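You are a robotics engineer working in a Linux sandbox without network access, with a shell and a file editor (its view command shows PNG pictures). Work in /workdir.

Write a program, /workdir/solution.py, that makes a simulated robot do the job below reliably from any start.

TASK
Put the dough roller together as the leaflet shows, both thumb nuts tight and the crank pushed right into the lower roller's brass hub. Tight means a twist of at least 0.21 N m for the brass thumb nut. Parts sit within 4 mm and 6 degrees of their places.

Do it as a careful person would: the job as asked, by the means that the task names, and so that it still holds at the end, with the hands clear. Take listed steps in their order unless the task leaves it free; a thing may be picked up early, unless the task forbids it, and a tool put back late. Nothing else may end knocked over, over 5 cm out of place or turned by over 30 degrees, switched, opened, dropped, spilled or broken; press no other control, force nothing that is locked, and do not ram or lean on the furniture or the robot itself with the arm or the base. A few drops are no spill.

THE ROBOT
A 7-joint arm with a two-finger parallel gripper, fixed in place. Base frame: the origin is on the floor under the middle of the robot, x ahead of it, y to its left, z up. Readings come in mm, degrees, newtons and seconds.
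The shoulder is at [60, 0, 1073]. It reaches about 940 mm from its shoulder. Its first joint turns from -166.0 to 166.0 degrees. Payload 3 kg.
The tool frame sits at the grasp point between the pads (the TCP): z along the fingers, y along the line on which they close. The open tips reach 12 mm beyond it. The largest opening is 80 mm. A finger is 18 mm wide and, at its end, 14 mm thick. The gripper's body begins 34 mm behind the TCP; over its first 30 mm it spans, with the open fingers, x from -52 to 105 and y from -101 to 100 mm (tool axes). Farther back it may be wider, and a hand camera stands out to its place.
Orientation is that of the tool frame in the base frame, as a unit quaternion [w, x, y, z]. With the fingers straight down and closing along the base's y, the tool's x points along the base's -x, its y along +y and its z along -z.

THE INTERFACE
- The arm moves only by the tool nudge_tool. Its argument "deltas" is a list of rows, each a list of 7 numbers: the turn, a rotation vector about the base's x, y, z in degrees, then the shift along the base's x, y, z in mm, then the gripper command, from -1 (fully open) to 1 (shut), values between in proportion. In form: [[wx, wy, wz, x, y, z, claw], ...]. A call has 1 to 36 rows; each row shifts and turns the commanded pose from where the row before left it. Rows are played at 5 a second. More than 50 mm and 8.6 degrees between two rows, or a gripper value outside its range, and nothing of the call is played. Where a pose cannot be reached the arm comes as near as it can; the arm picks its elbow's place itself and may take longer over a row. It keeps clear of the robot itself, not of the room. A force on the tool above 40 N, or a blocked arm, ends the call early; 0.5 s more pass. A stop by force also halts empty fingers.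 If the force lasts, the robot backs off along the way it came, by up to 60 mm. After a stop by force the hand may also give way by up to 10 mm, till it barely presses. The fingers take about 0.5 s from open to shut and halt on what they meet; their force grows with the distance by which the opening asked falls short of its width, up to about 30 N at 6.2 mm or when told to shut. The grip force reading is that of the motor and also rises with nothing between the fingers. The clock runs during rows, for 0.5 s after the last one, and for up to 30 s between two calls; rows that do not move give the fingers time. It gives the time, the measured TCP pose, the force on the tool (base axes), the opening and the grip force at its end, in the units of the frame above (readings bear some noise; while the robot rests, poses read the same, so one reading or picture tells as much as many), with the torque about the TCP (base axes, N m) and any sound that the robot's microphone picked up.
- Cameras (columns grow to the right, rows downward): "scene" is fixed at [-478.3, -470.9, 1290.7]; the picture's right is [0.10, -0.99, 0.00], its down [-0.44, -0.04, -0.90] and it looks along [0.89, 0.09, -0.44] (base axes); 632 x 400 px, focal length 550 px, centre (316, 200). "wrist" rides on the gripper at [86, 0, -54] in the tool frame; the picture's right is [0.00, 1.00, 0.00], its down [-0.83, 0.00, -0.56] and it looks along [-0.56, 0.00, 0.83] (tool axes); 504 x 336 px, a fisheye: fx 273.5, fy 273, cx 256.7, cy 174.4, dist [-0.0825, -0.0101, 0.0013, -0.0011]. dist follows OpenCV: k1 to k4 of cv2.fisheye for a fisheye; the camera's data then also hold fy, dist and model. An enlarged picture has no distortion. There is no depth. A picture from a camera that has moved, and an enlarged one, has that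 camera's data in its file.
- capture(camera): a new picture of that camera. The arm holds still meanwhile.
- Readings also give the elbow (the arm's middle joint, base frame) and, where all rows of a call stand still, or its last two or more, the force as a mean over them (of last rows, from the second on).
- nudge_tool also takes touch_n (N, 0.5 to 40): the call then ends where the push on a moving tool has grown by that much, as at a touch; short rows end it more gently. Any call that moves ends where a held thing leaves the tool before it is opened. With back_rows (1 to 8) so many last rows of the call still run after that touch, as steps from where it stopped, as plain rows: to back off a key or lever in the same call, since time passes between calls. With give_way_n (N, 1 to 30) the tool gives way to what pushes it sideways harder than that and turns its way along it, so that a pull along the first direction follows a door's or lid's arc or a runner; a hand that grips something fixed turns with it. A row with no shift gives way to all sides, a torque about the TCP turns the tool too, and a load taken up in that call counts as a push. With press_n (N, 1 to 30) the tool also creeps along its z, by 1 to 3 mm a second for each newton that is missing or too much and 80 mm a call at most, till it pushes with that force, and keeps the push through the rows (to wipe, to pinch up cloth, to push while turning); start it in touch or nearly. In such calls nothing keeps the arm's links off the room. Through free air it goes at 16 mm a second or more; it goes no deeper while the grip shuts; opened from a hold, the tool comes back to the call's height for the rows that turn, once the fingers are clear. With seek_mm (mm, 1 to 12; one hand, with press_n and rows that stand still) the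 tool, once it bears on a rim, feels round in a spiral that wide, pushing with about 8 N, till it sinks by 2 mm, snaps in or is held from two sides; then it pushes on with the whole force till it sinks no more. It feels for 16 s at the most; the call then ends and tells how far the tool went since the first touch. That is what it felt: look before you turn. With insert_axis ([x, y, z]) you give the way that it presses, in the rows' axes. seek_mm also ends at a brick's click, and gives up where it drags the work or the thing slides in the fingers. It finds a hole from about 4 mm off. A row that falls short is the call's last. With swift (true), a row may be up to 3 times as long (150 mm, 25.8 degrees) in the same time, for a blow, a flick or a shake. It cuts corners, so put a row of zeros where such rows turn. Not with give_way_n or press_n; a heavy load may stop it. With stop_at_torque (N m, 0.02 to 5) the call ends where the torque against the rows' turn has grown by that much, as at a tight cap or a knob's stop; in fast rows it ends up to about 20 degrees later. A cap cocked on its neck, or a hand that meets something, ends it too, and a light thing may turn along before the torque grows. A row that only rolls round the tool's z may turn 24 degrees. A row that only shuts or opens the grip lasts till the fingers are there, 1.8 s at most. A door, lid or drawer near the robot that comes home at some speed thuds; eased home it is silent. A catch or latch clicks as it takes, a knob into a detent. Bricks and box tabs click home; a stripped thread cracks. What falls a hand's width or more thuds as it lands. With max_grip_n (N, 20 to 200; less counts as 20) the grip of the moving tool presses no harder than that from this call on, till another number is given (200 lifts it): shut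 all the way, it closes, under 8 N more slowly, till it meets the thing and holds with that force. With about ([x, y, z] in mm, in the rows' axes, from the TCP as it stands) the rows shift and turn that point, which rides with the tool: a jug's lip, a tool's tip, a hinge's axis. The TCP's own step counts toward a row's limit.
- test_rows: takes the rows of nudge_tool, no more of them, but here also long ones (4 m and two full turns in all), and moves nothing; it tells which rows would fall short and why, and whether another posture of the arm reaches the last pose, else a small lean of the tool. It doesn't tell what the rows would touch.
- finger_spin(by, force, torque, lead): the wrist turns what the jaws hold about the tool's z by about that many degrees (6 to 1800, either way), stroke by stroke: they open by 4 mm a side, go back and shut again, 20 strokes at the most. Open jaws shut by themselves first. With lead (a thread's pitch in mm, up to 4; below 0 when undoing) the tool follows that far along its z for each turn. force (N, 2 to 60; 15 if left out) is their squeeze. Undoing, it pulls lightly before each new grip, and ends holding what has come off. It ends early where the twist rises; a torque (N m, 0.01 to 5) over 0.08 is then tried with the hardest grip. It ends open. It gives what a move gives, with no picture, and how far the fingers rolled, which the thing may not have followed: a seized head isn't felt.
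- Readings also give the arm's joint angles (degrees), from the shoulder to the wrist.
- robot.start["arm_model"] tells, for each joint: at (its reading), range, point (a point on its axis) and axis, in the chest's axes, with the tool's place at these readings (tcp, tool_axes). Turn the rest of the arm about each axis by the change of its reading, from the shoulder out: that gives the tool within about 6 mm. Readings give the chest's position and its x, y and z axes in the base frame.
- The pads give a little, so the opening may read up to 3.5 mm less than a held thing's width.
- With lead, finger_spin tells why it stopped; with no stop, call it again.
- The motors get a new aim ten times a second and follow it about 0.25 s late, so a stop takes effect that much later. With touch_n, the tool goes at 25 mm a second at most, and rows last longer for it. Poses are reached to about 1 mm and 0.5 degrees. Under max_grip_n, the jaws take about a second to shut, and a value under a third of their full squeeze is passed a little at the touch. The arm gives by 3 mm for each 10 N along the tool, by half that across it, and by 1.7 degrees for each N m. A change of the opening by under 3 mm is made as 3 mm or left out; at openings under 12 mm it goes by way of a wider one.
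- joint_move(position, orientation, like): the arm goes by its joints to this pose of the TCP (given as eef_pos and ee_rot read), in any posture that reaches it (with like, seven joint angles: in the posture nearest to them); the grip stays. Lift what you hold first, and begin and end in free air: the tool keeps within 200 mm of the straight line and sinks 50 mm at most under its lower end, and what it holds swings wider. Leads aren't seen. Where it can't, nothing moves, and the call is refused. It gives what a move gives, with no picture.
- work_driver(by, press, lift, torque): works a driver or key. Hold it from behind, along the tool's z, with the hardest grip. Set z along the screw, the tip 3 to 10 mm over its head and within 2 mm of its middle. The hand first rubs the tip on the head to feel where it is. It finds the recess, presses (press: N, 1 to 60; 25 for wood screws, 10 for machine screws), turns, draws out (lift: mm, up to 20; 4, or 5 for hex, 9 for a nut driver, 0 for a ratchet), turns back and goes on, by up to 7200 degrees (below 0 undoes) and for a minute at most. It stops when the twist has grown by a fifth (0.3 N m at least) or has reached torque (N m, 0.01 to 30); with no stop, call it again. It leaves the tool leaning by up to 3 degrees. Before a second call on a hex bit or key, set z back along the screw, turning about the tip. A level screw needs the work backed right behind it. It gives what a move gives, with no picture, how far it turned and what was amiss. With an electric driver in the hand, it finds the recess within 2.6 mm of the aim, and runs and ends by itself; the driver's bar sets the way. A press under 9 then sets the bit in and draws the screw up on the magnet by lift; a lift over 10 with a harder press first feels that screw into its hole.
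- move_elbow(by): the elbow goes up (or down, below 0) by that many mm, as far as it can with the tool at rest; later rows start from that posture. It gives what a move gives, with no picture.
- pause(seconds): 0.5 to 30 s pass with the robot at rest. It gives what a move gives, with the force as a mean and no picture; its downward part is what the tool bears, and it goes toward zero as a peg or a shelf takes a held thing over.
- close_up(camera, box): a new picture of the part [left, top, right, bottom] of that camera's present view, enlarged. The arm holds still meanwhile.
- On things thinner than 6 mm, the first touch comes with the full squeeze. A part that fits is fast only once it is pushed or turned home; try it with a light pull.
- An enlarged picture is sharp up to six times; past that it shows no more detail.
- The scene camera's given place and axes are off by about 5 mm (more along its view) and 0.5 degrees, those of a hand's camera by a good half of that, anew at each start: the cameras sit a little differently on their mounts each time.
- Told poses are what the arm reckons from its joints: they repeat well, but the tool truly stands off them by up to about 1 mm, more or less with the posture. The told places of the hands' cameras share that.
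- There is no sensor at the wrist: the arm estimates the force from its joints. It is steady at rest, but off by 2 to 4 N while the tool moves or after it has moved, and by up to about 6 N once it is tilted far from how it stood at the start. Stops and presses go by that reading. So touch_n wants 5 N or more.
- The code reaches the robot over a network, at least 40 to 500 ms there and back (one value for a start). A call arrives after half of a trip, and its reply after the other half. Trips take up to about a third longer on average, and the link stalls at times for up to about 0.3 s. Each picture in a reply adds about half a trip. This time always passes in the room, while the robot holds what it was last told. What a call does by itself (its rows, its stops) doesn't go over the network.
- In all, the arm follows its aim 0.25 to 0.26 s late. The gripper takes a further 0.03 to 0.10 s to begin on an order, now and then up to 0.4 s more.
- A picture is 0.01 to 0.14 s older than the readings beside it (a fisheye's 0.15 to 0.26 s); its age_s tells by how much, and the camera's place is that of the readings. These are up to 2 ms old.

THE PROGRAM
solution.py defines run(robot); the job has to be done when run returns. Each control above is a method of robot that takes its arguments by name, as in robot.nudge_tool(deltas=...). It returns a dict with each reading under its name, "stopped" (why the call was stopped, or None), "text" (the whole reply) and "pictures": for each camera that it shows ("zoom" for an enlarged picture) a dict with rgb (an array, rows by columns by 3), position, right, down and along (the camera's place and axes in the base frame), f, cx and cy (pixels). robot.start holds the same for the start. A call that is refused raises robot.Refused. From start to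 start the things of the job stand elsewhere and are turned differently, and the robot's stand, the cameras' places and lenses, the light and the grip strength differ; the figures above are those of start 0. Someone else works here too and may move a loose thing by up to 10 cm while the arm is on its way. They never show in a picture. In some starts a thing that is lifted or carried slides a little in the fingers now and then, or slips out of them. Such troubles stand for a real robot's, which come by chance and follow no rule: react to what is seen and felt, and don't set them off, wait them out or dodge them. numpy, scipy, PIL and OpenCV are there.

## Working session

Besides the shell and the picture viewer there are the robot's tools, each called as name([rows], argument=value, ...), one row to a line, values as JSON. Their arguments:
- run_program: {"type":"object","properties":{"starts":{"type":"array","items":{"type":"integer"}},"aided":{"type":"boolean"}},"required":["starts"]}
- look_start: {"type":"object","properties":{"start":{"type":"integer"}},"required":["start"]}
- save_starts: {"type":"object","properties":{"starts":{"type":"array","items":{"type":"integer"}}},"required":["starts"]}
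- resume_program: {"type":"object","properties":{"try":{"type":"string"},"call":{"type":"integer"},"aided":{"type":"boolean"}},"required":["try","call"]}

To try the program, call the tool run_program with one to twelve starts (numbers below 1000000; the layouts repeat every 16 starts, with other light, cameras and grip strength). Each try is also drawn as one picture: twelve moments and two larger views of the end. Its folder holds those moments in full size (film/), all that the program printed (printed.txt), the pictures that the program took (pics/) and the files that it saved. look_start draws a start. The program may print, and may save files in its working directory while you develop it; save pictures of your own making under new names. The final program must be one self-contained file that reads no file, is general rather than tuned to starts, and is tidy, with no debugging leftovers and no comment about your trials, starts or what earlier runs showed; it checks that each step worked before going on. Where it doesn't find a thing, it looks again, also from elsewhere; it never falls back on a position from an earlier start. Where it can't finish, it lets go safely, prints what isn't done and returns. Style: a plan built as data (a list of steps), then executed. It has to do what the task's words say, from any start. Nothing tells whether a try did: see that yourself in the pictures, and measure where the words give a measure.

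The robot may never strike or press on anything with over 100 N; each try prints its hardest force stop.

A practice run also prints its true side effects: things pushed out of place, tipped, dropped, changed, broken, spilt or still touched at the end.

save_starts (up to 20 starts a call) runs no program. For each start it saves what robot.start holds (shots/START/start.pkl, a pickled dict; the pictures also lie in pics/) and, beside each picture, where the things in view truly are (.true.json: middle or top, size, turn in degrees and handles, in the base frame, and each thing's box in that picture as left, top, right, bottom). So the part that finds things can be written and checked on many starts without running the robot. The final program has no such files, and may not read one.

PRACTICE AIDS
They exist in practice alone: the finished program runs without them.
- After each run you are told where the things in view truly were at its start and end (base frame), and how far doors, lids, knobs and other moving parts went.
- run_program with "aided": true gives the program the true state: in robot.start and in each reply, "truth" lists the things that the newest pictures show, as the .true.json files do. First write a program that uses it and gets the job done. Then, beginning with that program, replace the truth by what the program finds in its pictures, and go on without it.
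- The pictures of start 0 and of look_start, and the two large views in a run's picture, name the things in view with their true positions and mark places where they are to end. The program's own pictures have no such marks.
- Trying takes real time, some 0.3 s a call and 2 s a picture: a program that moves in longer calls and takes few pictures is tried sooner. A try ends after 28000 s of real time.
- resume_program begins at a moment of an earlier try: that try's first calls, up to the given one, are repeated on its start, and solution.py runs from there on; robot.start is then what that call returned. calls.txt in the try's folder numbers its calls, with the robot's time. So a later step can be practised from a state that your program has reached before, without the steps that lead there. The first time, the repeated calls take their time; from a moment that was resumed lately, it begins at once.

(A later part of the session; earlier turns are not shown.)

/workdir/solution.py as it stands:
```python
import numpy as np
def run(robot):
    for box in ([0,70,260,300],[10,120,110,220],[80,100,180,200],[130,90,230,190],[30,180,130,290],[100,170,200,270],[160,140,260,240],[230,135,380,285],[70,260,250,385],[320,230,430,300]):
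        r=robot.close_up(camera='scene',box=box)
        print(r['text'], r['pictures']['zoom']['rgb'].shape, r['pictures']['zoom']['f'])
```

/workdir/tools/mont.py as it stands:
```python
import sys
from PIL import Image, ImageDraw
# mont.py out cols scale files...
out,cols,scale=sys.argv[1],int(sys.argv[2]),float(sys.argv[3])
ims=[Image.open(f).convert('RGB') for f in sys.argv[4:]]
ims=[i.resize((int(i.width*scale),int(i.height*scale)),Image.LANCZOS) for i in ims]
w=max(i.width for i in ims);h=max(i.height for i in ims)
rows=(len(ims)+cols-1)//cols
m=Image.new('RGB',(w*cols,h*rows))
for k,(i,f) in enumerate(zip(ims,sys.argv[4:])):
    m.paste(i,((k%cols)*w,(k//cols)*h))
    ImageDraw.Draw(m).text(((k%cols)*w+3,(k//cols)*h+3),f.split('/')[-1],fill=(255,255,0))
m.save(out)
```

View /tmp/m.png

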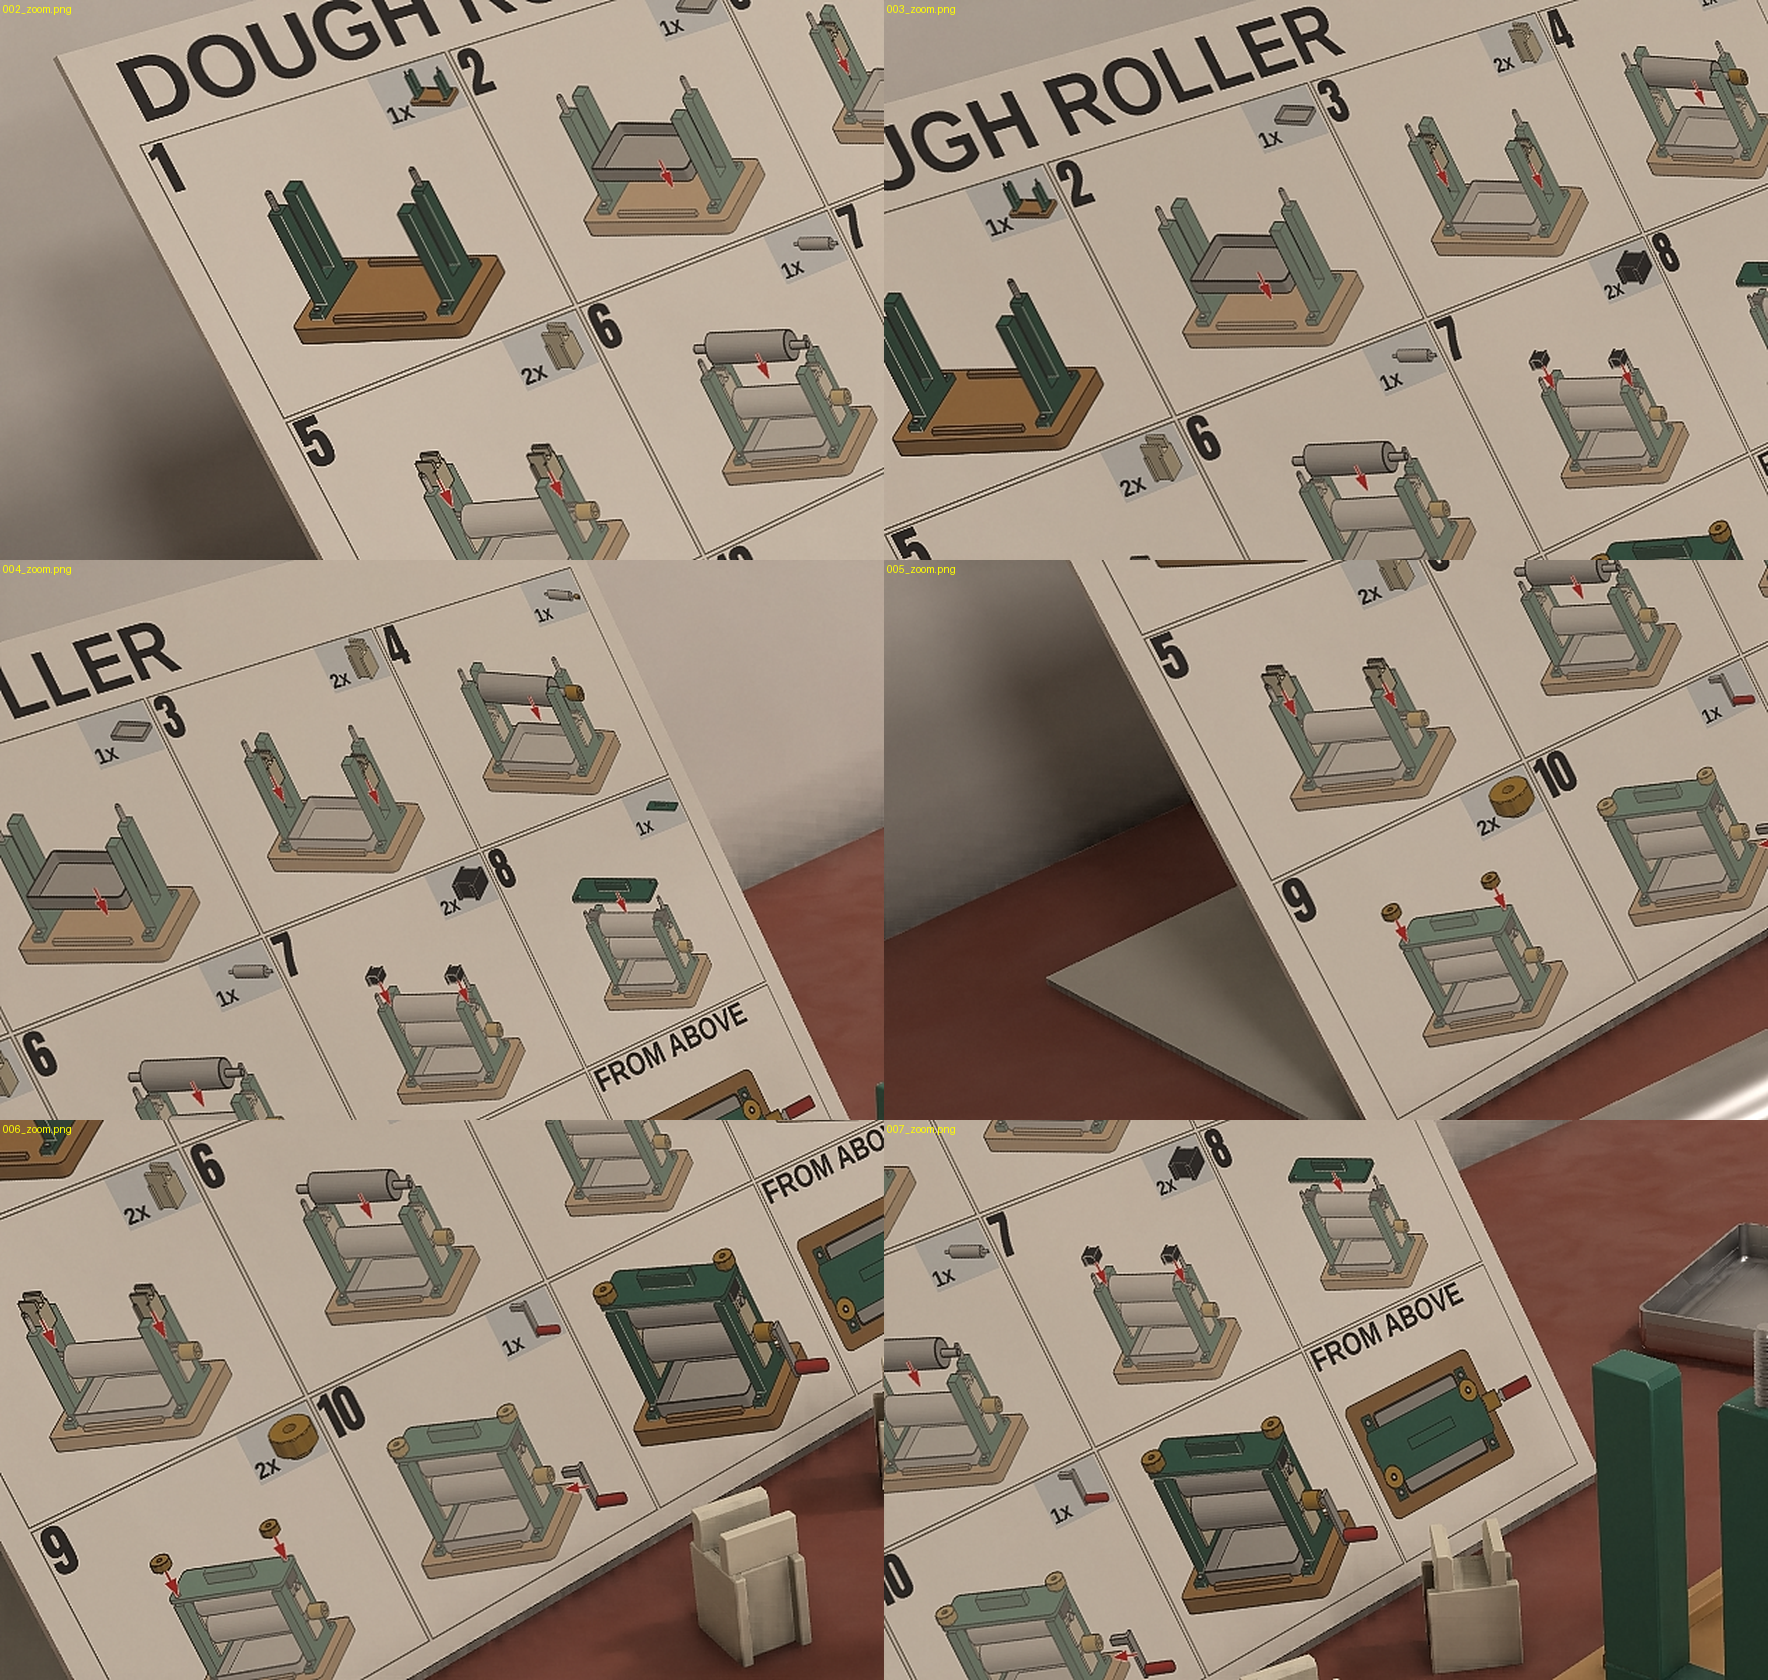

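```bash
cd /workdir; python3 tools/mont.py /tmp/m.png 2 1.4 $(ls runs/003_start2/pics/*zoom*.png | sed -n 8,10p)
```

```text
(no output)
```

View /tmp/m.png

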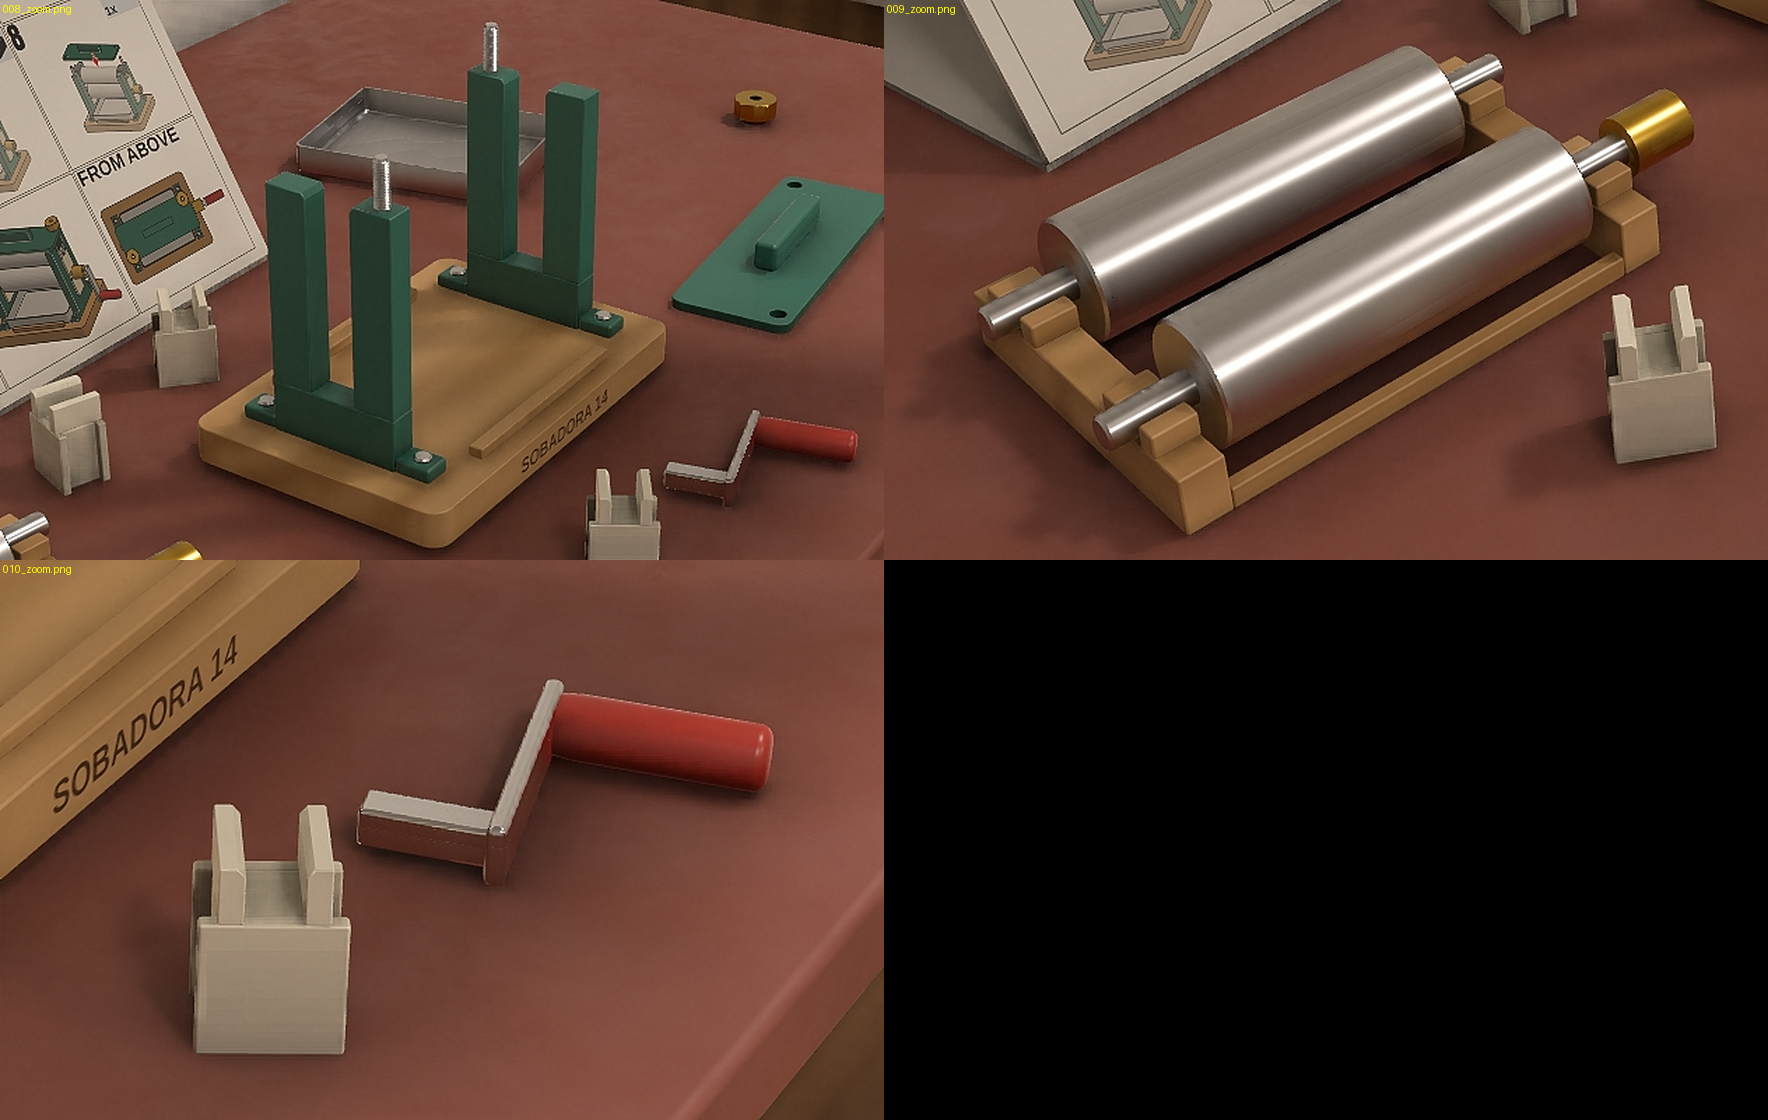

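View /workdir/runs/003_start2/film.png

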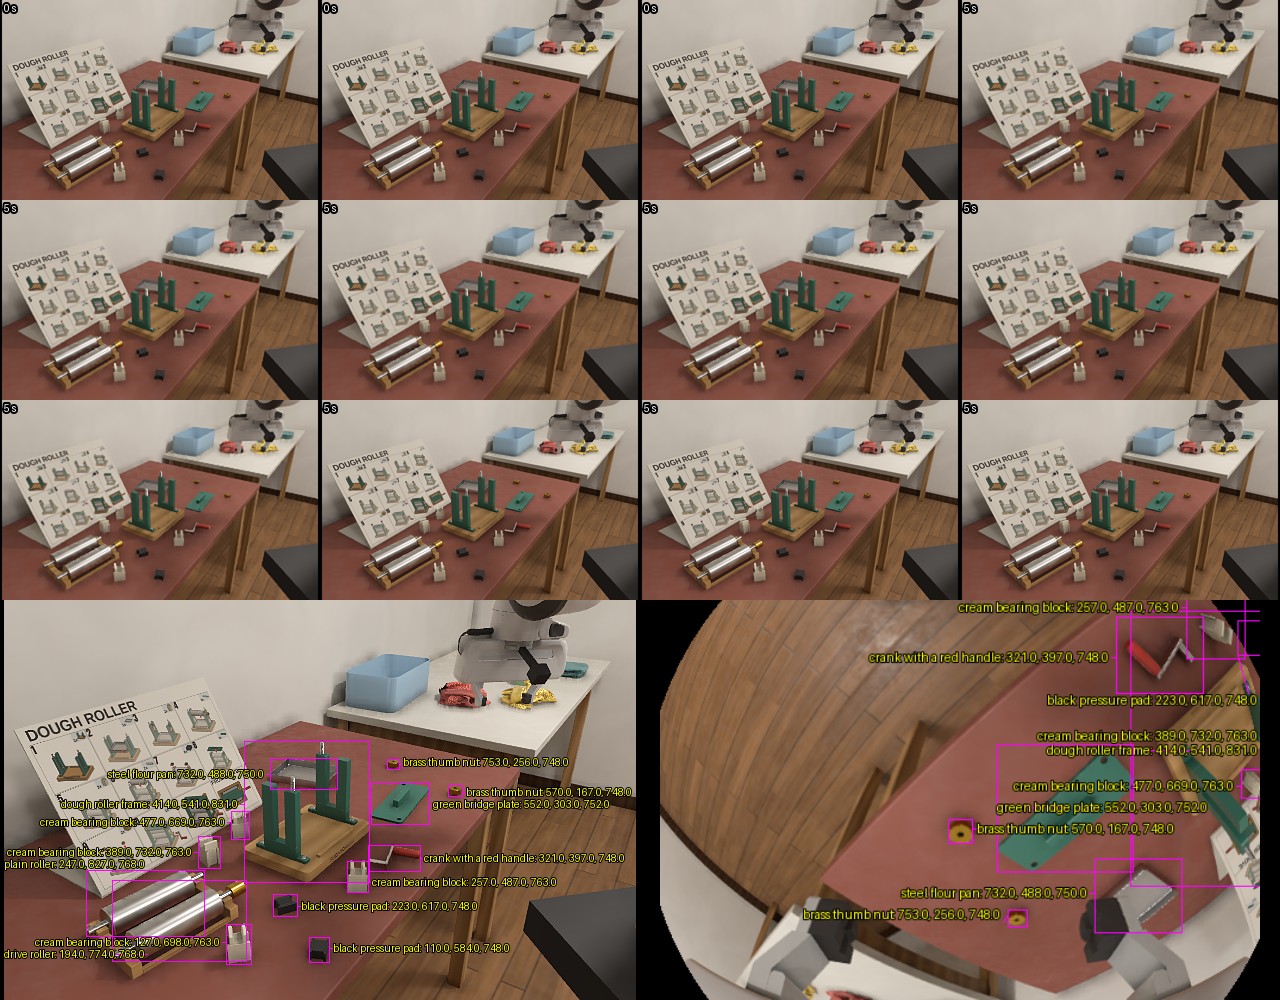

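```bash
cd /workdir; ls -la runs/003_start2/film; cat runs/003_start2/pics/005_zoom.json; cat shots/1/pics/000_scene.true.json | python3 -c "
import json,sys
for t in json.load(sys.stdin)['things']: print(t)"
```

```text
total 3536
drwxr-xr-x 2 agent agent   4096 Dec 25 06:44 .
drwxr-xr-x 4 agent agent   4096 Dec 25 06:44 ..
-rw-r--r-- 1 agent agent 331208 Jan  1  1970 00_0s.png
-rw-r--r-- 1 agent agent 331208 Jan  1  1970 01_0s.png
-rw-r--r-- 1 agent agent 331208 Jan  1  1970 02_0s.png
-rw-r--r-- 1 agent agent 266352 Jan  1  1970 03_5s.png
-rw-r--r-- 1 agent agent 266352 Jan  1  1970 04_5s.png
-rw-r--r-- 1 agent agent 266352 Jan  1  1970 05_5s.png
-rw-r--r-- 1 agent agent 266352 Jan  1  1970 06_5s.png
-rw-r--r-- 1 agent agent 266352 Jan  1  1970 07_5s.png
-rw-r--r-- 1 agent agent 266352 Jan  1  1970 08_5s.png
-rw-r--r-- 1 agent agent 331325 Jan  1  1970 09_5s.png
-rw-r--r-- 1 agent agent 331325 Jan  1  1970 10_5s.png
-rw-r--r-- 1 agent agent 331325 Jan  1  1970 11_5s.png
{"position": [-489.6, 710.3, 1290.4], "right": [-0.2017, -0.9794, 0.0], "down": [-0.4392, 0.0904, -0.8938], "along": [0.8755, -0.1803, -0.4484], "f": 1998.2, "cx": 1149.1, "cy": 72.7, "age_s": 0.097}{'name': 'dough roller frame', 'centre': [403.0, 382.0, 831.0], 'size': [224.0, 150.0, 182.0], 'yaw': -31.0, 'tilt': 0, 'foot_top_z': [740.0, 922.0], 'box': [199, 149, 290, 285]}
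{'name': 'steel flour pan', 'centre': [628.0, 249.0, 750.0], 'size': [148.0, 110.0, 20.0], 'yaw': -11.0, 'tilt': 0, 'foot_top_z': [740.0, 760.0], 'box': [242, 187, 286, 217]}
{'name': 'cream bearing block', 'centre': [252.0, 303.0, 763.0], 'size': [25.0, 32.0, 47.0], 'yaw': 172.0, 'tilt': 0, 'foot_top_z': [740.0, 787.0], 'box': [319, 248, 342, 281]}
{'name': 'cream bearing block', 'centre': [154.0, 306.0, 763.0], 'size': [25.0, 32.0, 47.0], 'yaw': 19.0, 'tilt': 0, 'foot_top_z': [740.0, 787.0], 'box': [353, 270, 378, 308]}
{'name': 'cream bearing block', 'centre': [293.0, 260.0, 763.0], 'size': [25.0, 32.0, 47.0], 'yaw': 80.0, 'tilt': 0, 'foot_top_z': [740.0, 787.0], 'box': [326, 234, 347, 264]}
{'name': 'cream bearing block', 'centre': [58.0, 414.0, 763.0], 'size': [25.0, 32.0, 47.0], 'yaw': 143.0, 'tilt': 0, 'foot_top_z': [740.0, 787.0], 'box': [336, 319, 361, 361]}
{'name': 'black pressure pad', 'centre': [191.0, 405.0, 748.0], 'size': [25.0, 32.0, 16.0], 'yaw': 71.0, 'tilt': 0, 'foot_top_z': [740.0, 756.0], 'box': [289, 295, 310, 316]}
{'name': 'black pressure pad', 'centre': [108.0, 462.0, 748.0], 'size': [25.0, 32.0, 16.0], 'yaw': 67.0, 'tilt': 0, 'foot_top_z': [740.0, 756.0], 'box': [287, 332, 309, 357]}
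{'name': 'drive roller', 'centre': [227.0, 581.0, 768.0], 'size': [227.0, 45.0, 45.0], 'yaw': -57.0, 'tilt': 11, 'foot_top_z': [741.0, 794.0], 'box': [121, 276, 228, 370]}
{'name': 'plain roller', 'centre': [282.0, 633.0, 768.0], 'size': [202.0, 45.0, 45.0], 'yaw': -57.0, 'tilt': 11, 'foot_top_z': [741.0, 794.0], 'box': [74, 277, 176, 356]}
{'name': 'green bridge plate', 'centre': [527.0, 152.0, 752.0], 'size': [196.0, 72.0, 24.0], 'yaw': -45.0, 'tilt': 0, 'foot_top_z': [740.0, 764.0], 'box': [288, 194, 335, 229]}
{'name': 'crank with a red handle', 'centre': [364.0, 167.0, 748.0], 'size': [85.0, 70.0, 16.0], 'yaw': -67.0, 'tilt': 0, 'foot_top_z': [740.0, 756.0], 'box': [335, 220, 367, 246]}
{'name': 'brass thumb nut', 'centre': [440.0, 14.0, 748.0], 'size': [30.0, 29.0, 17.0], 'yaw': -27.0, 'tilt': 0, 'foot_top_z': [740.0, 757.0], 'box': [379, 201, 392, 212]}
{'name': 'brass thumb nut', 'centre': [507.0, -19.0, 748.0], 'size': [30.0, 29.0, 17.0], 'yaw': 44.0, 'tilt': 0, 'foot_top_z': [740.0, 757.0], 'box': [371, 190, 383, 200]}
{'name': 'wooden roller cradle', 'centre': [250.0, 612.0, 755.0], 'size': [186.0, 130.0, 31.0], 'yaw': -57.0, 'tilt': 0, 'foot_top_z': [740.0, 771.0], 'box': [67, 283, 228, 386]}
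{'name': 'leaflet', 'centre': [611.0, 585.0, 873.0], 'size': [420.0, 193.0, 265.0], 'yaw': -52.0, 'tilt': 0, 'foot_top_z': [740.0, 1005.0], 'box': [0, 90, 201, 305]}
```

```bash
mkdir -p /workdir/dev; cd /workdir; cat > dev/x0.py <<'EOF'
import numpy as np, time, pickle, os
from scipy.spatial.transform import Rotation as Rot
def Rq(q): return Rot.from_quat([q[1],q[2],q[3],q[0]]).as_matrix()
def Rz(d): return Rot.from_euler('z',d,degrees=True).as_matrix()
def Ry(d): return Rot.from_euler('y',d,degrees=True).as_matrix()
def Rx(d): return Rot.from_euler('x',d,degrees=True).as_matrix()
DOWN=np.diag([-1.,1,-1])
def tool(yaw,pitch=0): return Rz(yaw)@DOWN@Ry(pitch)
CAMP=np.array([86.,0,-54])
class A:
    def __init__(s,robot):
        s.r=robot; s.last=robot.start; s.claw=-1
    @property
    def p(s): return np.array(s.last['eef_pos'],float)
    @property
    def R(s): return Rq(s.last['ee_rot'])
    def go(s,p,R=None,step=40,**kw):
        R=s.R if R is None else R
        d=np.array(p)-s.p; w=Rot.from_matrix(R@s.R.T).as_rotvec(degrees=True)
        n=int(max(1,np.ceil(np.linalg.norm(d)/step),np.ceil(np.linalg.norm(w)/8)))
        rows=[[*(w/n),*(d/n),s.claw]]*n
        while rows:
            t=time.time()
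            s.last=s.r.nudge_tool(deltas=[[float(v) for v in r] for r in rows[:36]],**kw); rows=rows[36:]
        print('go',np.round(p,1),'->',s.p,'rot err',np.round(Rot.from_matrix(R@s.R.T).as_rotvec(degrees=True),2),'F',s.last['ft_force'],s.last['stopped'],s.last['joint angles'],list(s.last.get('pictures',{})),round(time.time()-t,2))
        return s.last
    def grip(s,c,n=1,**kw):
        s.claw=c
        s.last=s.r.nudge_tool(deltas=[[0,0,0,0,0,0,c]]*n,**kw)
        print('grip',c,s.last['finger_gap'],s.last['grip_force'],s.last['ft_force'],s.last['stopped'])
    def fish(s,P):
        R=s.R; c=s.p+R@CAMP
        v=R.T@(np.array(P)-c)
        x=v[1]; y=v@[-.8257,0,-.5641]; z=v@[-.5641,0,.8257]
        th=np.arctan2(np.hypot(x,y),z); k=[-0.0825,-0.0101,0.0013,-0.0011]
        td=th*(1+k[0]*th**2+k[1]*th**4+k[2]*th**6+k[3]*th**8)
        r=max(np.hypot(x,y),1e-9)
        return 256.7+273.5*td*x/r,174.4+273*td*y/r,np.linalg.norm(v)
    def zoom(s,P,size):
        u,v,d=s.fish(P); h=273*size/d/2
        t=time.time()
        r=s.r.close_up(camera='wrist',box=[int(u-1.5*h),int(v-h),int(u+1.5*h),int(v+h)])
        print('zoom',r['text'],round(time.time()-t,2))
        return r
    def szoom(s,P,size):
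        c=s.r.start['pictures']['scene']; v=np.array(P)-c['position']; z=v@c['along']
        u,w=c['cx']+c['f']*(v@c['right'])/z,c['cy']+c['f']*(v@c['down'])/z; h=c['f']*size/z/2
        return s.r.close_up(camera='scene',box=[int(max(0,u-1.58*h)),int(max(0,w-h)),int(min(632,u+1.58*h)),int(min(400,w+h))])
    def view(s,P,yaw,pitch,dist):
        R=tool(yaw,pitch); c=np.array(P)-dist*(R@[-.5641,0,.8257])
        return s.go(c-R@CAMP,R)
def things(robot,name): return [t for t in robot.start['truth'] if name in t['name']]
EOF
cat dev/x0.py > solution.py; cat >> solution.py <<'EOF'
def run(robot):
    print(os.getcwd(), os.listdir('.'))
    print(type(robot.start['truth']), robot.start['truth'])
    a=A(robot)
    F=np.array([414,541,831.]); fy=-45
    a.go([400,300,1060],tool(45))
    print(a.last['text']); print({k:v for k,v in a.last.items() if k not in('text','pictures')})
    a.view([414,541,800],45,34,330)   # straight down?
    r=robot.capture(camera='wrist'); print(r['text'], {k:v for k,v in r['pictures']['wrist'].items() if k!='rgb'})
    r=a.zoom([414,541,800],200); print({k:v for k,v in r['pictures']['zoom'].items() if k!='rgb'})
    robot.capture(camera='scene')
    print(robot.test_rows(deltas=[[0,0,0,500,500,0,-1]]))
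EOF
```

```text
(no output)
```

run_program(starts=[2], aided=true)

```text
start 2: the program ran to its end; ended at 7 s after 6 calls; force stops 0; side effects: none; picture: runs/004_start2/film.png
truly, at the start (base frame, mm): dough roller frame middle [414.0, 541.0, 831.0], turned -45.0 degrees; steel flour pan middle [732.0, 488.0, 750.0], turned -123.0 degrees; cream bearing block middle [257.0, 487.0, 763.0], turned -12.0 degrees; cream bearing block middle [127.0, 698.0, 763.0], turned 2.0 degrees; cream bearing block middle [389.0, 732.0, 763.0], turned -64.0 degrees; cream bearing block middle [477.0, 669.0, 763.0], turned 2.0 degrees; black pressure pad middle [110.0, 584.0, 748.0], turned 69.0 degrees; black pressure pad middle [223.0, 617.0, 748.0], turned 14.0 degrees; drive roller middle [194.0, 774.0, 768.0], turned -54.0 degrees; plain roller middle [247.0, 827.0, 768.0], turned -54.0 degrees; green bridge plate middle [552.0, 303.0, 752.0], turned -40.0 degrees; crank with a red handle middle [321.0, 397.0, 748.0], turned -120.0 degrees; brass thumb nut middle [570.0, 167.0, 748.0], turned -52.0 degrees; brass thumb nut middle [753.0, 256.0, 748.0], turned -33.0 degrees
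truly, at the end (base frame, mm): dough roller frame middle [414.0, 541.0, 831.0], turned -45.0 degrees; steel flour pan middle [732.0, 488.0, 750.0], turned -123.0 degrees; cream bearing block middle [257.0, 487.0, 763.0], turned -12.0 degrees; cream bearing block middle [127.0, 698.0, 763.0], turned 2.0 degrees; cream bearing block middle [389.0, 732.0, 763.0], turned -64.0 degrees; cream bearing block middle [477.0, 669.0, 763.0], turned 2.0 degrees; black pressure pad middle [110.0, 584.0, 748.0], turned 69.0 degrees; black pressure pad middle [223.0, 617.0, 748.0], turned 14.0 degrees; drive roller middle [194.0, 774.0, 768.0], turned -54.0 degrees; plain roller middle [247.0, 827.0, 768.0], turned -54.0 degrees; green bridge plate middle [552.0, 303.0, 752.0], turned -40.0 degrees; crank with a red handle middle [321.0, 397.0, 748.0], turned -120.0 degrees; brass thumb nut middle [570.0, 167.0, 748.0], turned -52.0 degrees; brass thumb nut middle [753.0, 256.0, 748.0], turned -33.0 degrees; leaflet middle [525.0, 827.0, 873.0], turned -46.0 degrees; wooden roller cradle middle [216.0, 805.0, 755.0], turned -54.0 degrees
w 1: the arm is stretched; short by 707.0 mm and 0.0 degrees; no clear posture reaches the last pose from here)', 'truth': [{'name': 'dough roller frame', 'centre': [414.0, 541.0, 831.0], 'size': [224.0, 150.0, 182.0], 'yaw': -45.0, 'tilt': 0, 'foot_top_z': [740.0, 922.0]}, {'name': 'steel flour pan', 'centre': [732.0, 488.0, 750.0], 'size': [148.0, 110.0, 20.0], 'yaw': -123.0, 'tilt': 0, 'foot_top_z': [740.0, 760.0]}, {'name': 'cream bearing block', 'centre': [257.0, 487.0, 763.0], 'size': [25.0, 32.0, 47.0], 'yaw': -12.0, 'tilt': 0, 'foot_top_z': [740.0, 787.0]}, {'name': 'cream bearing block', 'centre': [127.0, 698.0, 763.0], 'size': [25.0, 32.0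, 47.0], 'yaw': 2.0, 'tilt': 0, 'foot_top_z': [740.0, 787.0]}, {'name': 'cream bearing block', 'centre': [389.0, 732.0, 763.0], 'size': [25.0, 32.0, 47.0], 'yaw': -64.0, 'tilt': 0, 'foot_top_z': [740.0, 787.0]}, {'name': 'cream bearing block', 'centre': [477.0, 669.0, 763.0], 'size': [25.0, 32.0, 47.0], 'yaw': 2.0, 'tilt': 0, 'foot_top_z': [740.0, 787.0]}, {'name': 'black pressure pad', 'centre': [110.0, 584.0, 748.0], 'size': [25.0, 32.0, 16.0], 'yaw': 69.0, 'tilt': 0, 'foot_top_z': [740.0, 756.0]}, {'name': 'black pressure pad', 'centre': [223.0, 617.0, 748.0], 'size': [25.0, 32.0, 16.0], 'yaw': 14.0, 'tilt': 0, 'foot_top_z': [740.0, 756.0]}, {'name': 'drive roller', 'centre': [194.0, 774.0, 768.0], 'size': [227.0, 45.0, 45.0], 'yaw': -54.0, 'tilt': 11, 'foot_top_z': [741.0, 794.0]}, {'name': 'plain roller', 'centre': [247.0, 827.0, 768.0], 'size': [202.0, 45.0, 45.0], 'yaw': -54.0, 'tilt': 11, 'foot_top_z': [741.0, 794.0]}, {'name': 'green bridge plate', 'centre': [552.0, 303.0, 752.0], 'size': [196.0, 72.0, 24.0], 'yaw': -40.0, 'tilt': 0, 'foot_top_z': [740.0, 764.0]}, {'name': 'crank with a red handle', 'centre': [321.0, 397.0, 748.0], 'size': [85.0, 70.0, 16.0], 'yaw': -120.0, 'tilt': 0, 'foot_top_z': [740.0, 756.0]}, {'name': 'brass thumb nut', 'centre': [570.0, 167.0, 748.0], 'size': [30.0, 29.0, 17.0], 'yaw': -52.0, 'tilt': 0, 'foot_top_z': [740.0, 757.0]}, {'name': 'brass thumb nut', 'centre': [753.0, 256.0, 748.0], 'size': [30.0, 29.0, 17.0], 'yaw': -33.0, 'tilt': 0, 'foot_top_z': [740.0, 757.0]}, {'name': 'leaflet', 'centre': [525.0, 827.0, 873.0], 'size': [420.0, 193.0, 265.0], 'yaw': -46.0, 'tilt': 0, 'foot_top_z': [740.0, 1005.0]}, {'name': 'wooden roller cradle', 'centre': [216.0, 805.0, 755.0], 'size': [186.0, 130.0, 31.0], 'yaw': -54.0, 'tilt': 0, 'foot_top_z':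 [740.0, 771.0]}], 'pictures': {}}
```

```bash
cd /workdir; cut -c1-700 runs/004_start2/printed.txt; cat runs/004_start2/calls.txt; ls runs/004_start2/pics; python3 tools/mont.py /tmp/m.png 3 1 runs/004_start2/pics/00[1-9]*.png
```

```text
/workdir/runs/004_start2 ['.link', 'solution.py', 'printed.txt', 'pics']
<class 'list'> [{'name': 'dough roller frame', 'centre': [414.0, 541.0, 831.0], 'size': [224.0, 150.0, 182.0], 'yaw': -45.0, 'tilt': 0, 'foot_top_z': [740.0, 922.0]}, {'name': 'steel flour pan', 'centre': [732.0, 488.0, 750.0], 'size': [148.0, 110.0, 20.0], 'yaw': -123.0, 'tilt': 0, 'foot_top_z': [740.0, 760.0]}, {'name': 'cream bearing block', 'centre': [257.0, 487.0, 763.0], 'size': [25.0, 32.0, 47.0], 'yaw': -12.0, 'tilt': 0, 'foot_top_z': [740.0, 787.0]}, {'name': 'cream bearing block', 'centre': [127.0, 698.0, 763.0], 'size': [25.0, 32.0, 47.0], 'yaw': 2.0, 'tilt': 0, 'foot_top_z': [740.0, 787.0]}, {'name': 'cream bearing block', 'centre': [389.0, 732.0, 763.0], 'size': [25.0, 32.0, 47.
go [ 400  300 1060] -> [ 399.2  300.  1060.2] rot err [ 0.09 -0.21 -0.18] F [-0.2, -0.5, 0.6] None [38.0, -15.4, 3.4, 137.1, 1.1, 58.5, -4.6] [] 1.38
time_s: 1.9
eef_pos: [399.2, 300.0, 1060.2]
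ee_rot: [-0.002, -0.384, 0.923, 0.0]
ft_force: [-0.2, -0.5, 0.6]
wrist_torque: [0.12, -0.04, -0.01]
finger_gap: 79.9
grip_force: 0.0
joint angles: [38.0, -15.4, 3.4, 137.1, 1.1, 58.5, -4.6]
elbow: [53.9, 1.1, 1400.0]
joints allow a turn about the tool's z of: [130.0, -210.0]
chest position: [-0.0, 0.1, 1073.0]
chest axes: [[1.0, 0.0, 0.0], [0.0, 1.0, 0.0], [0.0, 0.0, 1.0]]
{'stopped': None, 'time_s': 1.9, 'eef_pos': [399.2, 300.0, 1060.2], 'ee_rot': [-0.002, -0.384, 0.923, 0.0], 'ft_force': [-0.2, -0.5, 0.6], 'wrist_torque': [0.12, -0.04, -0.01], 'finger_gap': 79.9, 'grip_force': 0.0, 'joint angles': [38.0, -15.4, 3.4, 137.1, 1.1, 58.5, -4.6], 'elbow': [53.9, 1.1, 1400.0], "joints allow a turn about the tool's z of": [130.0, -210.0], 'chest position': [-0.0, 0.1, 1073.0], 'chest axes': [[1.0, 0.0, 0.0], [0.0, 1.0, 0.0], [0.0, 0.0, 1.0]], 'truth': [{'name': 'dough roller frame', 'centre': [414.0, 541.0, 831.0], 'size': [224.0, 150.0, 182.0], 'yaw': -45.0, 'tilt': 0, 'foot_top_z': [740.0, 922.0]}, {'name': 'steel flour pan', 'centre': [732.0, 488.0, 750.0], 'siz
go [ 441.7  568.7 1037.1] -> [ 438.6  546.7 1038.2] rot err [-1.99  2.27 -0.1 ] F [-2.0, -1.9, 0.9] None [50.8, 59.3, 9.2, 28.9, -1.9, 122.6, 12.1] [] 2.08
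taken {'position': array([ 405.8,  514.4, 1129.7]), 'right': array([-0.7073,  0.707 , -0.0041]), 'down': array([0.7057, 0.7063, 0.0559]), 'along': array([ 0.0424,  0.0367, -0.9984]), 'f': 273.5, 'cx': 256.7, 'cy': 174.4, 'fy': 273.0, 'dist': array([-0.0825, -0.0101,  0.0013, -0.0011]), 'model': 'fisheye', 'age_s': 0.244}
zoom 1.75 times; it has an f, cx and cy of its own 1.61
{'position': array([ 405.8,  514.4, 1129.8]), 'right': array([-0.7073,  0.7069, -0.004 ]), 'down': array([0.7057, 0.7063, 0.0561]), 'along': array([ 0.0425,  0.0369, -0.9984]), 'f': 479.2, 'cx': 223.7, 'cy': 242.5, 'age_s': 0.258}
{'stopped': None, 'text': 'would fall short: row 1 (row 1: the arm is stretched; short by 707.0 mm and 0.0 degrees; no clear posture reaches the last pose from here)', 'would fall short': 'row 1 (row 1: the arm is stretched; short by 707.0 mm and 0.0 degrees; no clear posture reaches the last pose from here)', 'truth': [{'name': 'dough roller frame', 'centre': [414.0, 541.0, 831.0], 'size': [224.0, 150.0, 182.0], 'yaw': -45.0, 'tilt': 0, 'foot_top_z': [740.0, 922.0]}, {'name': 'steel flour pan', 'centre': [732.0, 488.0, 750.0], 'size': [148.0, 110.0, 20.0], 'yaw': -123.0, 'tilt': 0, 'foot_top_z': [740.0, 760.0]}, {'name': 'cream bearing block', 'centre': [257.0, 487.0, 763.0], 'size': [25.0,
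1 1.9 s nudge_tool
2 4.8 s nudge_tool
3 5.2 s capture
4 5.8 s close_up
5 6.3 s capture
6 6.9 s test_rows
000_scene.json
000_scene.png
000_wrist.json
000_wrist.png
003_wrist.json
003_wrist.png
005_zoom.json
005_zoom.png
006_scene.json
006_scene.png
```

View /tmp/m.png

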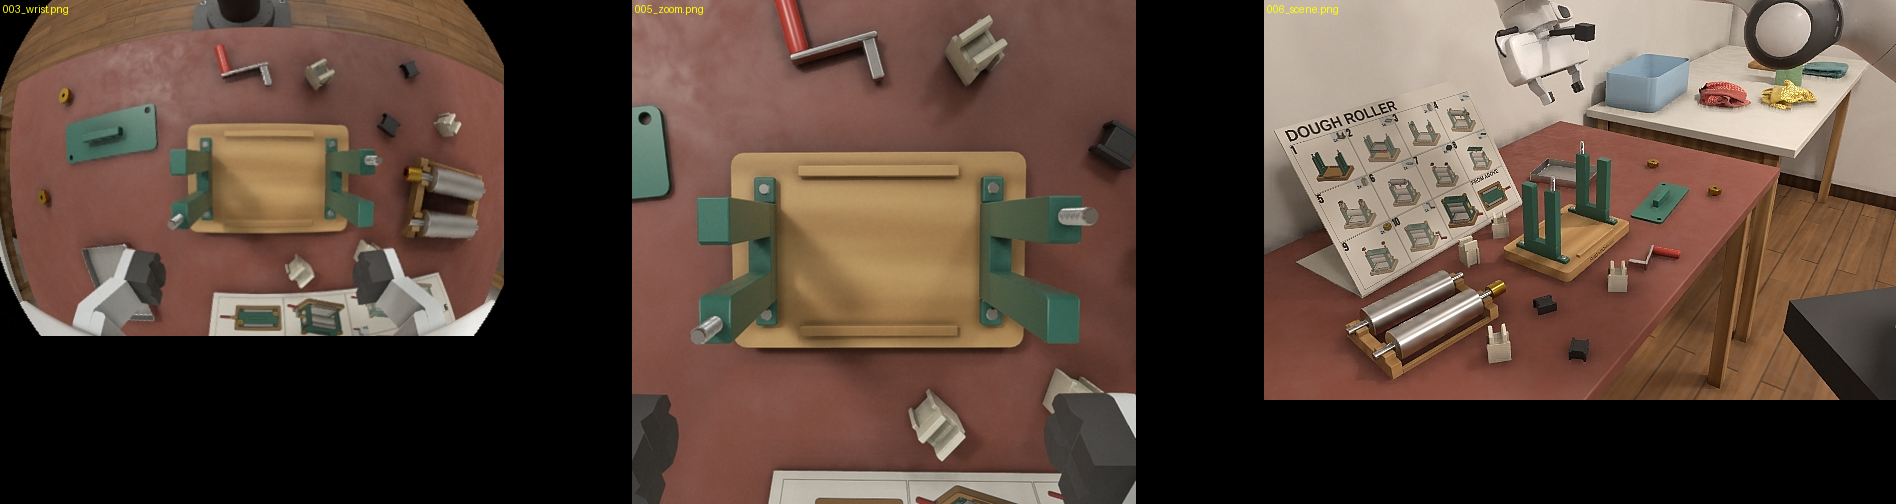

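```bash
cd /workdir; cat dev/x0.py > solution.py; cat >> solution.py <<'EOF'
def run(robot):
    a=A(robot)
    def up():
        p=a.p; p[2]=max(p[2],980); a.go(p)
    def shot(P,yaws,pitch,dist,size):
        for y in yaws:
            R=tool(y,pitch); c=np.array(P)-dist*(R@[-.5641,0,.8257]); p=c-R@CAMP
            up(); a.go([p[0],p[1],max(p[2],980)],R); a.go(p,R); a.zoom(P,size)
    # block at 58,414 yaw 143
    shot([58,414,765],[143,98,53],0,160,42)
    shot([58,414,765],[53],34,160,42)
    shot([58,414,765],[53,143],-25,200,42)
    # pad at 108,462 yaw 67
    shot([108,462,748],[67,112,157],0,170,36)
    shot([108,462,748],[67],34,170,36)
    # crank
    shot([364,167,748],[23,-22,-67],0,170,80)
    shot([364,167,748],[23],34,170,80)
    # nut
    shot([440,14,748],[0,60],0,150,32)
    shot([440,14,748],[0],34,150,32)
    shot([440,14,748],[0],-25,190,32)
    # plate
    shot([527,152,748],[45,-45],0,260,160)
    shot([527,152,748],[45],34,260,160)
    # pan
    shot([628,249,748],[-11,30],0,260,140)
    shot([628,249,748],[-11],25,260,140)
    up()
EOF
```

```text
(no output)
```

run_program(starts=[1], aided=true)

```text
start 1: the program ran to its end; ended at 142 s after 97 calls; force stops 0; side effects: none; picture: runs/005_start1/film.png
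truly, at the start (base frame, mm): dough roller frame middle [403.0, 382.0, 831.0], turned -31.0 degrees; steel flour pan middle [628.0, 249.0, 750.0], turned -11.0 degrees; cream bearing block middle [252.0, 303.0, 763.0], turned 172.0 degrees; cream bearing block middle [154.0, 306.0, 763.0], turned 19.0 degrees; cream bearing block middle [293.0, 260.0, 763.0], turned 80.0 degrees; cream bearing block middle [58.0, 414.0, 763.0], turned 143.0 degrees; black pressure pad middle [191.0, 405.0, 748.0], turned 71.0 degrees; black pressure pad middle [108.0, 462.0, 748.0], turned 67.0 degrees; drive roller middle [227.0, 581.0, 768.0], turned -57.0 degrees; plain roller middle [282.0, 633.0, 768.0], turned -57.0 degrees; green bridge plate middle [527.0, 152.0, 752.0], turned -45.0 degrees; crank with a red handle middle [364.0, 167.0, 748.0], turned -67.0 degrees; brass thumb nut middle [440.0, 14.0, 748.0], turned -27.0 degrees; brass thumb nut middle [507.0, -19.0, 748.0], turned 44.0 degrees; wooden roller cradle middle [250.0, 612.0, 755.0], turned -57.0 degrees; leaflet middle [611.0, 585.0, 873.0], turned -52.0 degrees
truly, at the end (base frame, mm): dough roller frame middle [403.0, 382.0, 831.0], turned -31.0 degrees; steel flour pan middle [628.0, 249.0, 750.0], turned -11.0 degrees; cream bearing block middle [252.0, 303.0, 763.0], turned 172.0 degrees; cream bearing block middle [154.0, 306.0, 763.0], turned 19.0 degrees; cream bearing block middle [293.0, 260.0, 763.0], turned 80.0 degrees; cream bearing block middle [58.0, 414.0, 763.0], turned 143.0 degrees; black pressure pad middle [191.0, 405.0, 748.0], turned 71.0 degrees; black pressure pad middle [108.0, 462.0, 748.0], turned 67.0 degrees; drive roller middle [227.0, 581.0, 768.0], turned -57.0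 degrees; plain roller middle [282.0, 633.0, 768.0], turned -57.0 degrees; green bridge plate middle [527.0, 152.0, 752.0], turned -45.0 degrees; crank with a red handle middle [364.0, 167.0, 748.0], turned -67.0 degrees; brass thumb nut middle [440.0, 14.0, 748.0], turned -27.0 degrees; brass thumb nut middle [507.0, -19.0, 748.0], turned 44.0 degrees; leaflet middle [611.0, 585.0, 873.0], turned -52.0 degrees
5 980.9] rot err [ 0.02 -0.26 -0.08] F [0.0, -0.9, 0.1] None [89.7, -14.7, -64.7, 139.9, -17.9, 48.1, 82.9] [] 2.25
go [484.1 194.9 908.7] -> [484.7 194.5 908.8] rot err [ 0.02 -0.26 -0.18] F [0.0, -0.3, 1.2] None [96.9, 7.0, -71.3, 143.1, 11.7, 35.5, 60.9] [] 0.94
zoom 1.72 times; it has an f, cx and cy of its own 1.35
go [484.7 194.5 980. ] -> [484.7 195.  980.4] rot err [0.03 0.36 0.11] F [-0.6, 0.7, -0.2] None [89.7, -14.9, -64.7, 140.2, -18.5, 47.7, 83.3] [] 1.17
go [555. 180. 980.] -> [555.1 179.  979.8] rot err [-0.02 -0.29 -0.12] F [-1.7, 0.8, 1.4] None [68.7, 31.5, -52.0, 101.6, 7.8, 89.0, -33.2] [] 2.17
go [555.  180.  915.1] -> [555.4 180.9 915.8] rot err [0.29 0.27 0.01] F [0.4, 0.7, 2.1] None [67.1, 37.0, -49.4, 104.2, 11.5, 81.9, -33.3] [] 0.84
zoom 1.73 times; it has an f, cx and cy of its own 1.32
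go [555.4 180.9 980. ] -> [554.5 180.4 980. ] rot err [-0.2   0.19  0.05] F [-0.3, -0.6, -0.8] None [69.6, 31.4, -52.8, 102.1, 7.9, 88.4, -32.7] [] 1.13
go [568.4 260.6 980. ] -> [569.  260.7 979.8] rot err [-0.25 -0.21  0.25] F [-0.5, -1.8, 0.2] None [88.2, 22.2, -64.8, 118.8, 25.3, 54.1, 21.0] [] 2.93
go [568.4 260.6 908.7] -> [568.6 259.9 908.4] rot err [ 0.13  0.1  -0.33] F [0.3, -1.7, 3.6] None [81.9, 29.6, -56.8, 120.8, 34.1, 47.3, 14.9] [] 1.18
zoom 2.04 times; it has an f, cx and cy of its own 1.37
go [568.6 259.9 980. ] -> [568.3 259.8 979.5] rot err [-0.1   0.12 -0.  ] F [-0.5, -0.7, 0.8] None [89.3, 22.5, -65.8, 119.2, 25.5, 53.8, 20.3] [] 1.08
go [575.5 218.7 980. ] -> [574.8 218.  980.6] rot err [ 0.    0.   -0.13] F [-1.1, 0.3, 0.0] None [81.6, 16.1, -60.8, 121.9, 17.9, 51.5, -19.6] [] 1.42
go [575.5 218.7 908.7] -> [576.  218.7 908.2] rot err [ 0.03 -0.11  0.2 ] F [-0.3, 0.3, 1.2] None [73.7, 24.4, -51.7, 123.6, 27.6, 44.3, -25.7] [] 1.4
zoom 2.04 times; it has an f, cx and cy of its own 1.3
go [576.  218.7 980. ] -> [575.9 219.3 980. ] rot err [ 0.08  0.14 -0.11] F [1.0, -2.2, 0.4] None [81.2, 16.2, -60.2, 121.8, 17.9, 51.4, -19.3] [] 0.82
go [640.7 246.5 980. ] -> [641.2 246.7 980.6] rot err [-0.02 -0.06  0.05] F [0.6, 0.1, 1.3] None [53.7, 43.9, -49.3, 80.2, 39.0, 95.8, 12.0] [] 1.08
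go [640.7 246.5 919.3] -> [640.2 246.1 918.5] rot err [-0.07 -0.3  -0.06] F [-0.4, 0.4, 1.5] None [53.7, 48.0, -47.9, 83.3, 41.8, 90.2, 9.6] [] 0.85
zoom 2.04 times; it has an f, cx and cy of its own 1.38
go [640.2 246.1 980. ] -> [640.5 246.3 980.8] rot err [0.16 0.23 0.08] F [-1.1, 1.5, 0.2] None [53.5, 43.4, -48.8, 80.5, 38.6, 95.4, 12.1] [] 0.85
```

```bash
cd /workdir; Z=($(ls runs/005_start1/pics/*zoom.png)); echo ${#Z[@]}; python3 tools/mont.py /tmp/m.png 4 0.95 ${Z[@]:0:12}; python3 tools/mont.py /tmp/m2.png 4 0.95 ${Z[@]:12:12}
```

```text
24
```

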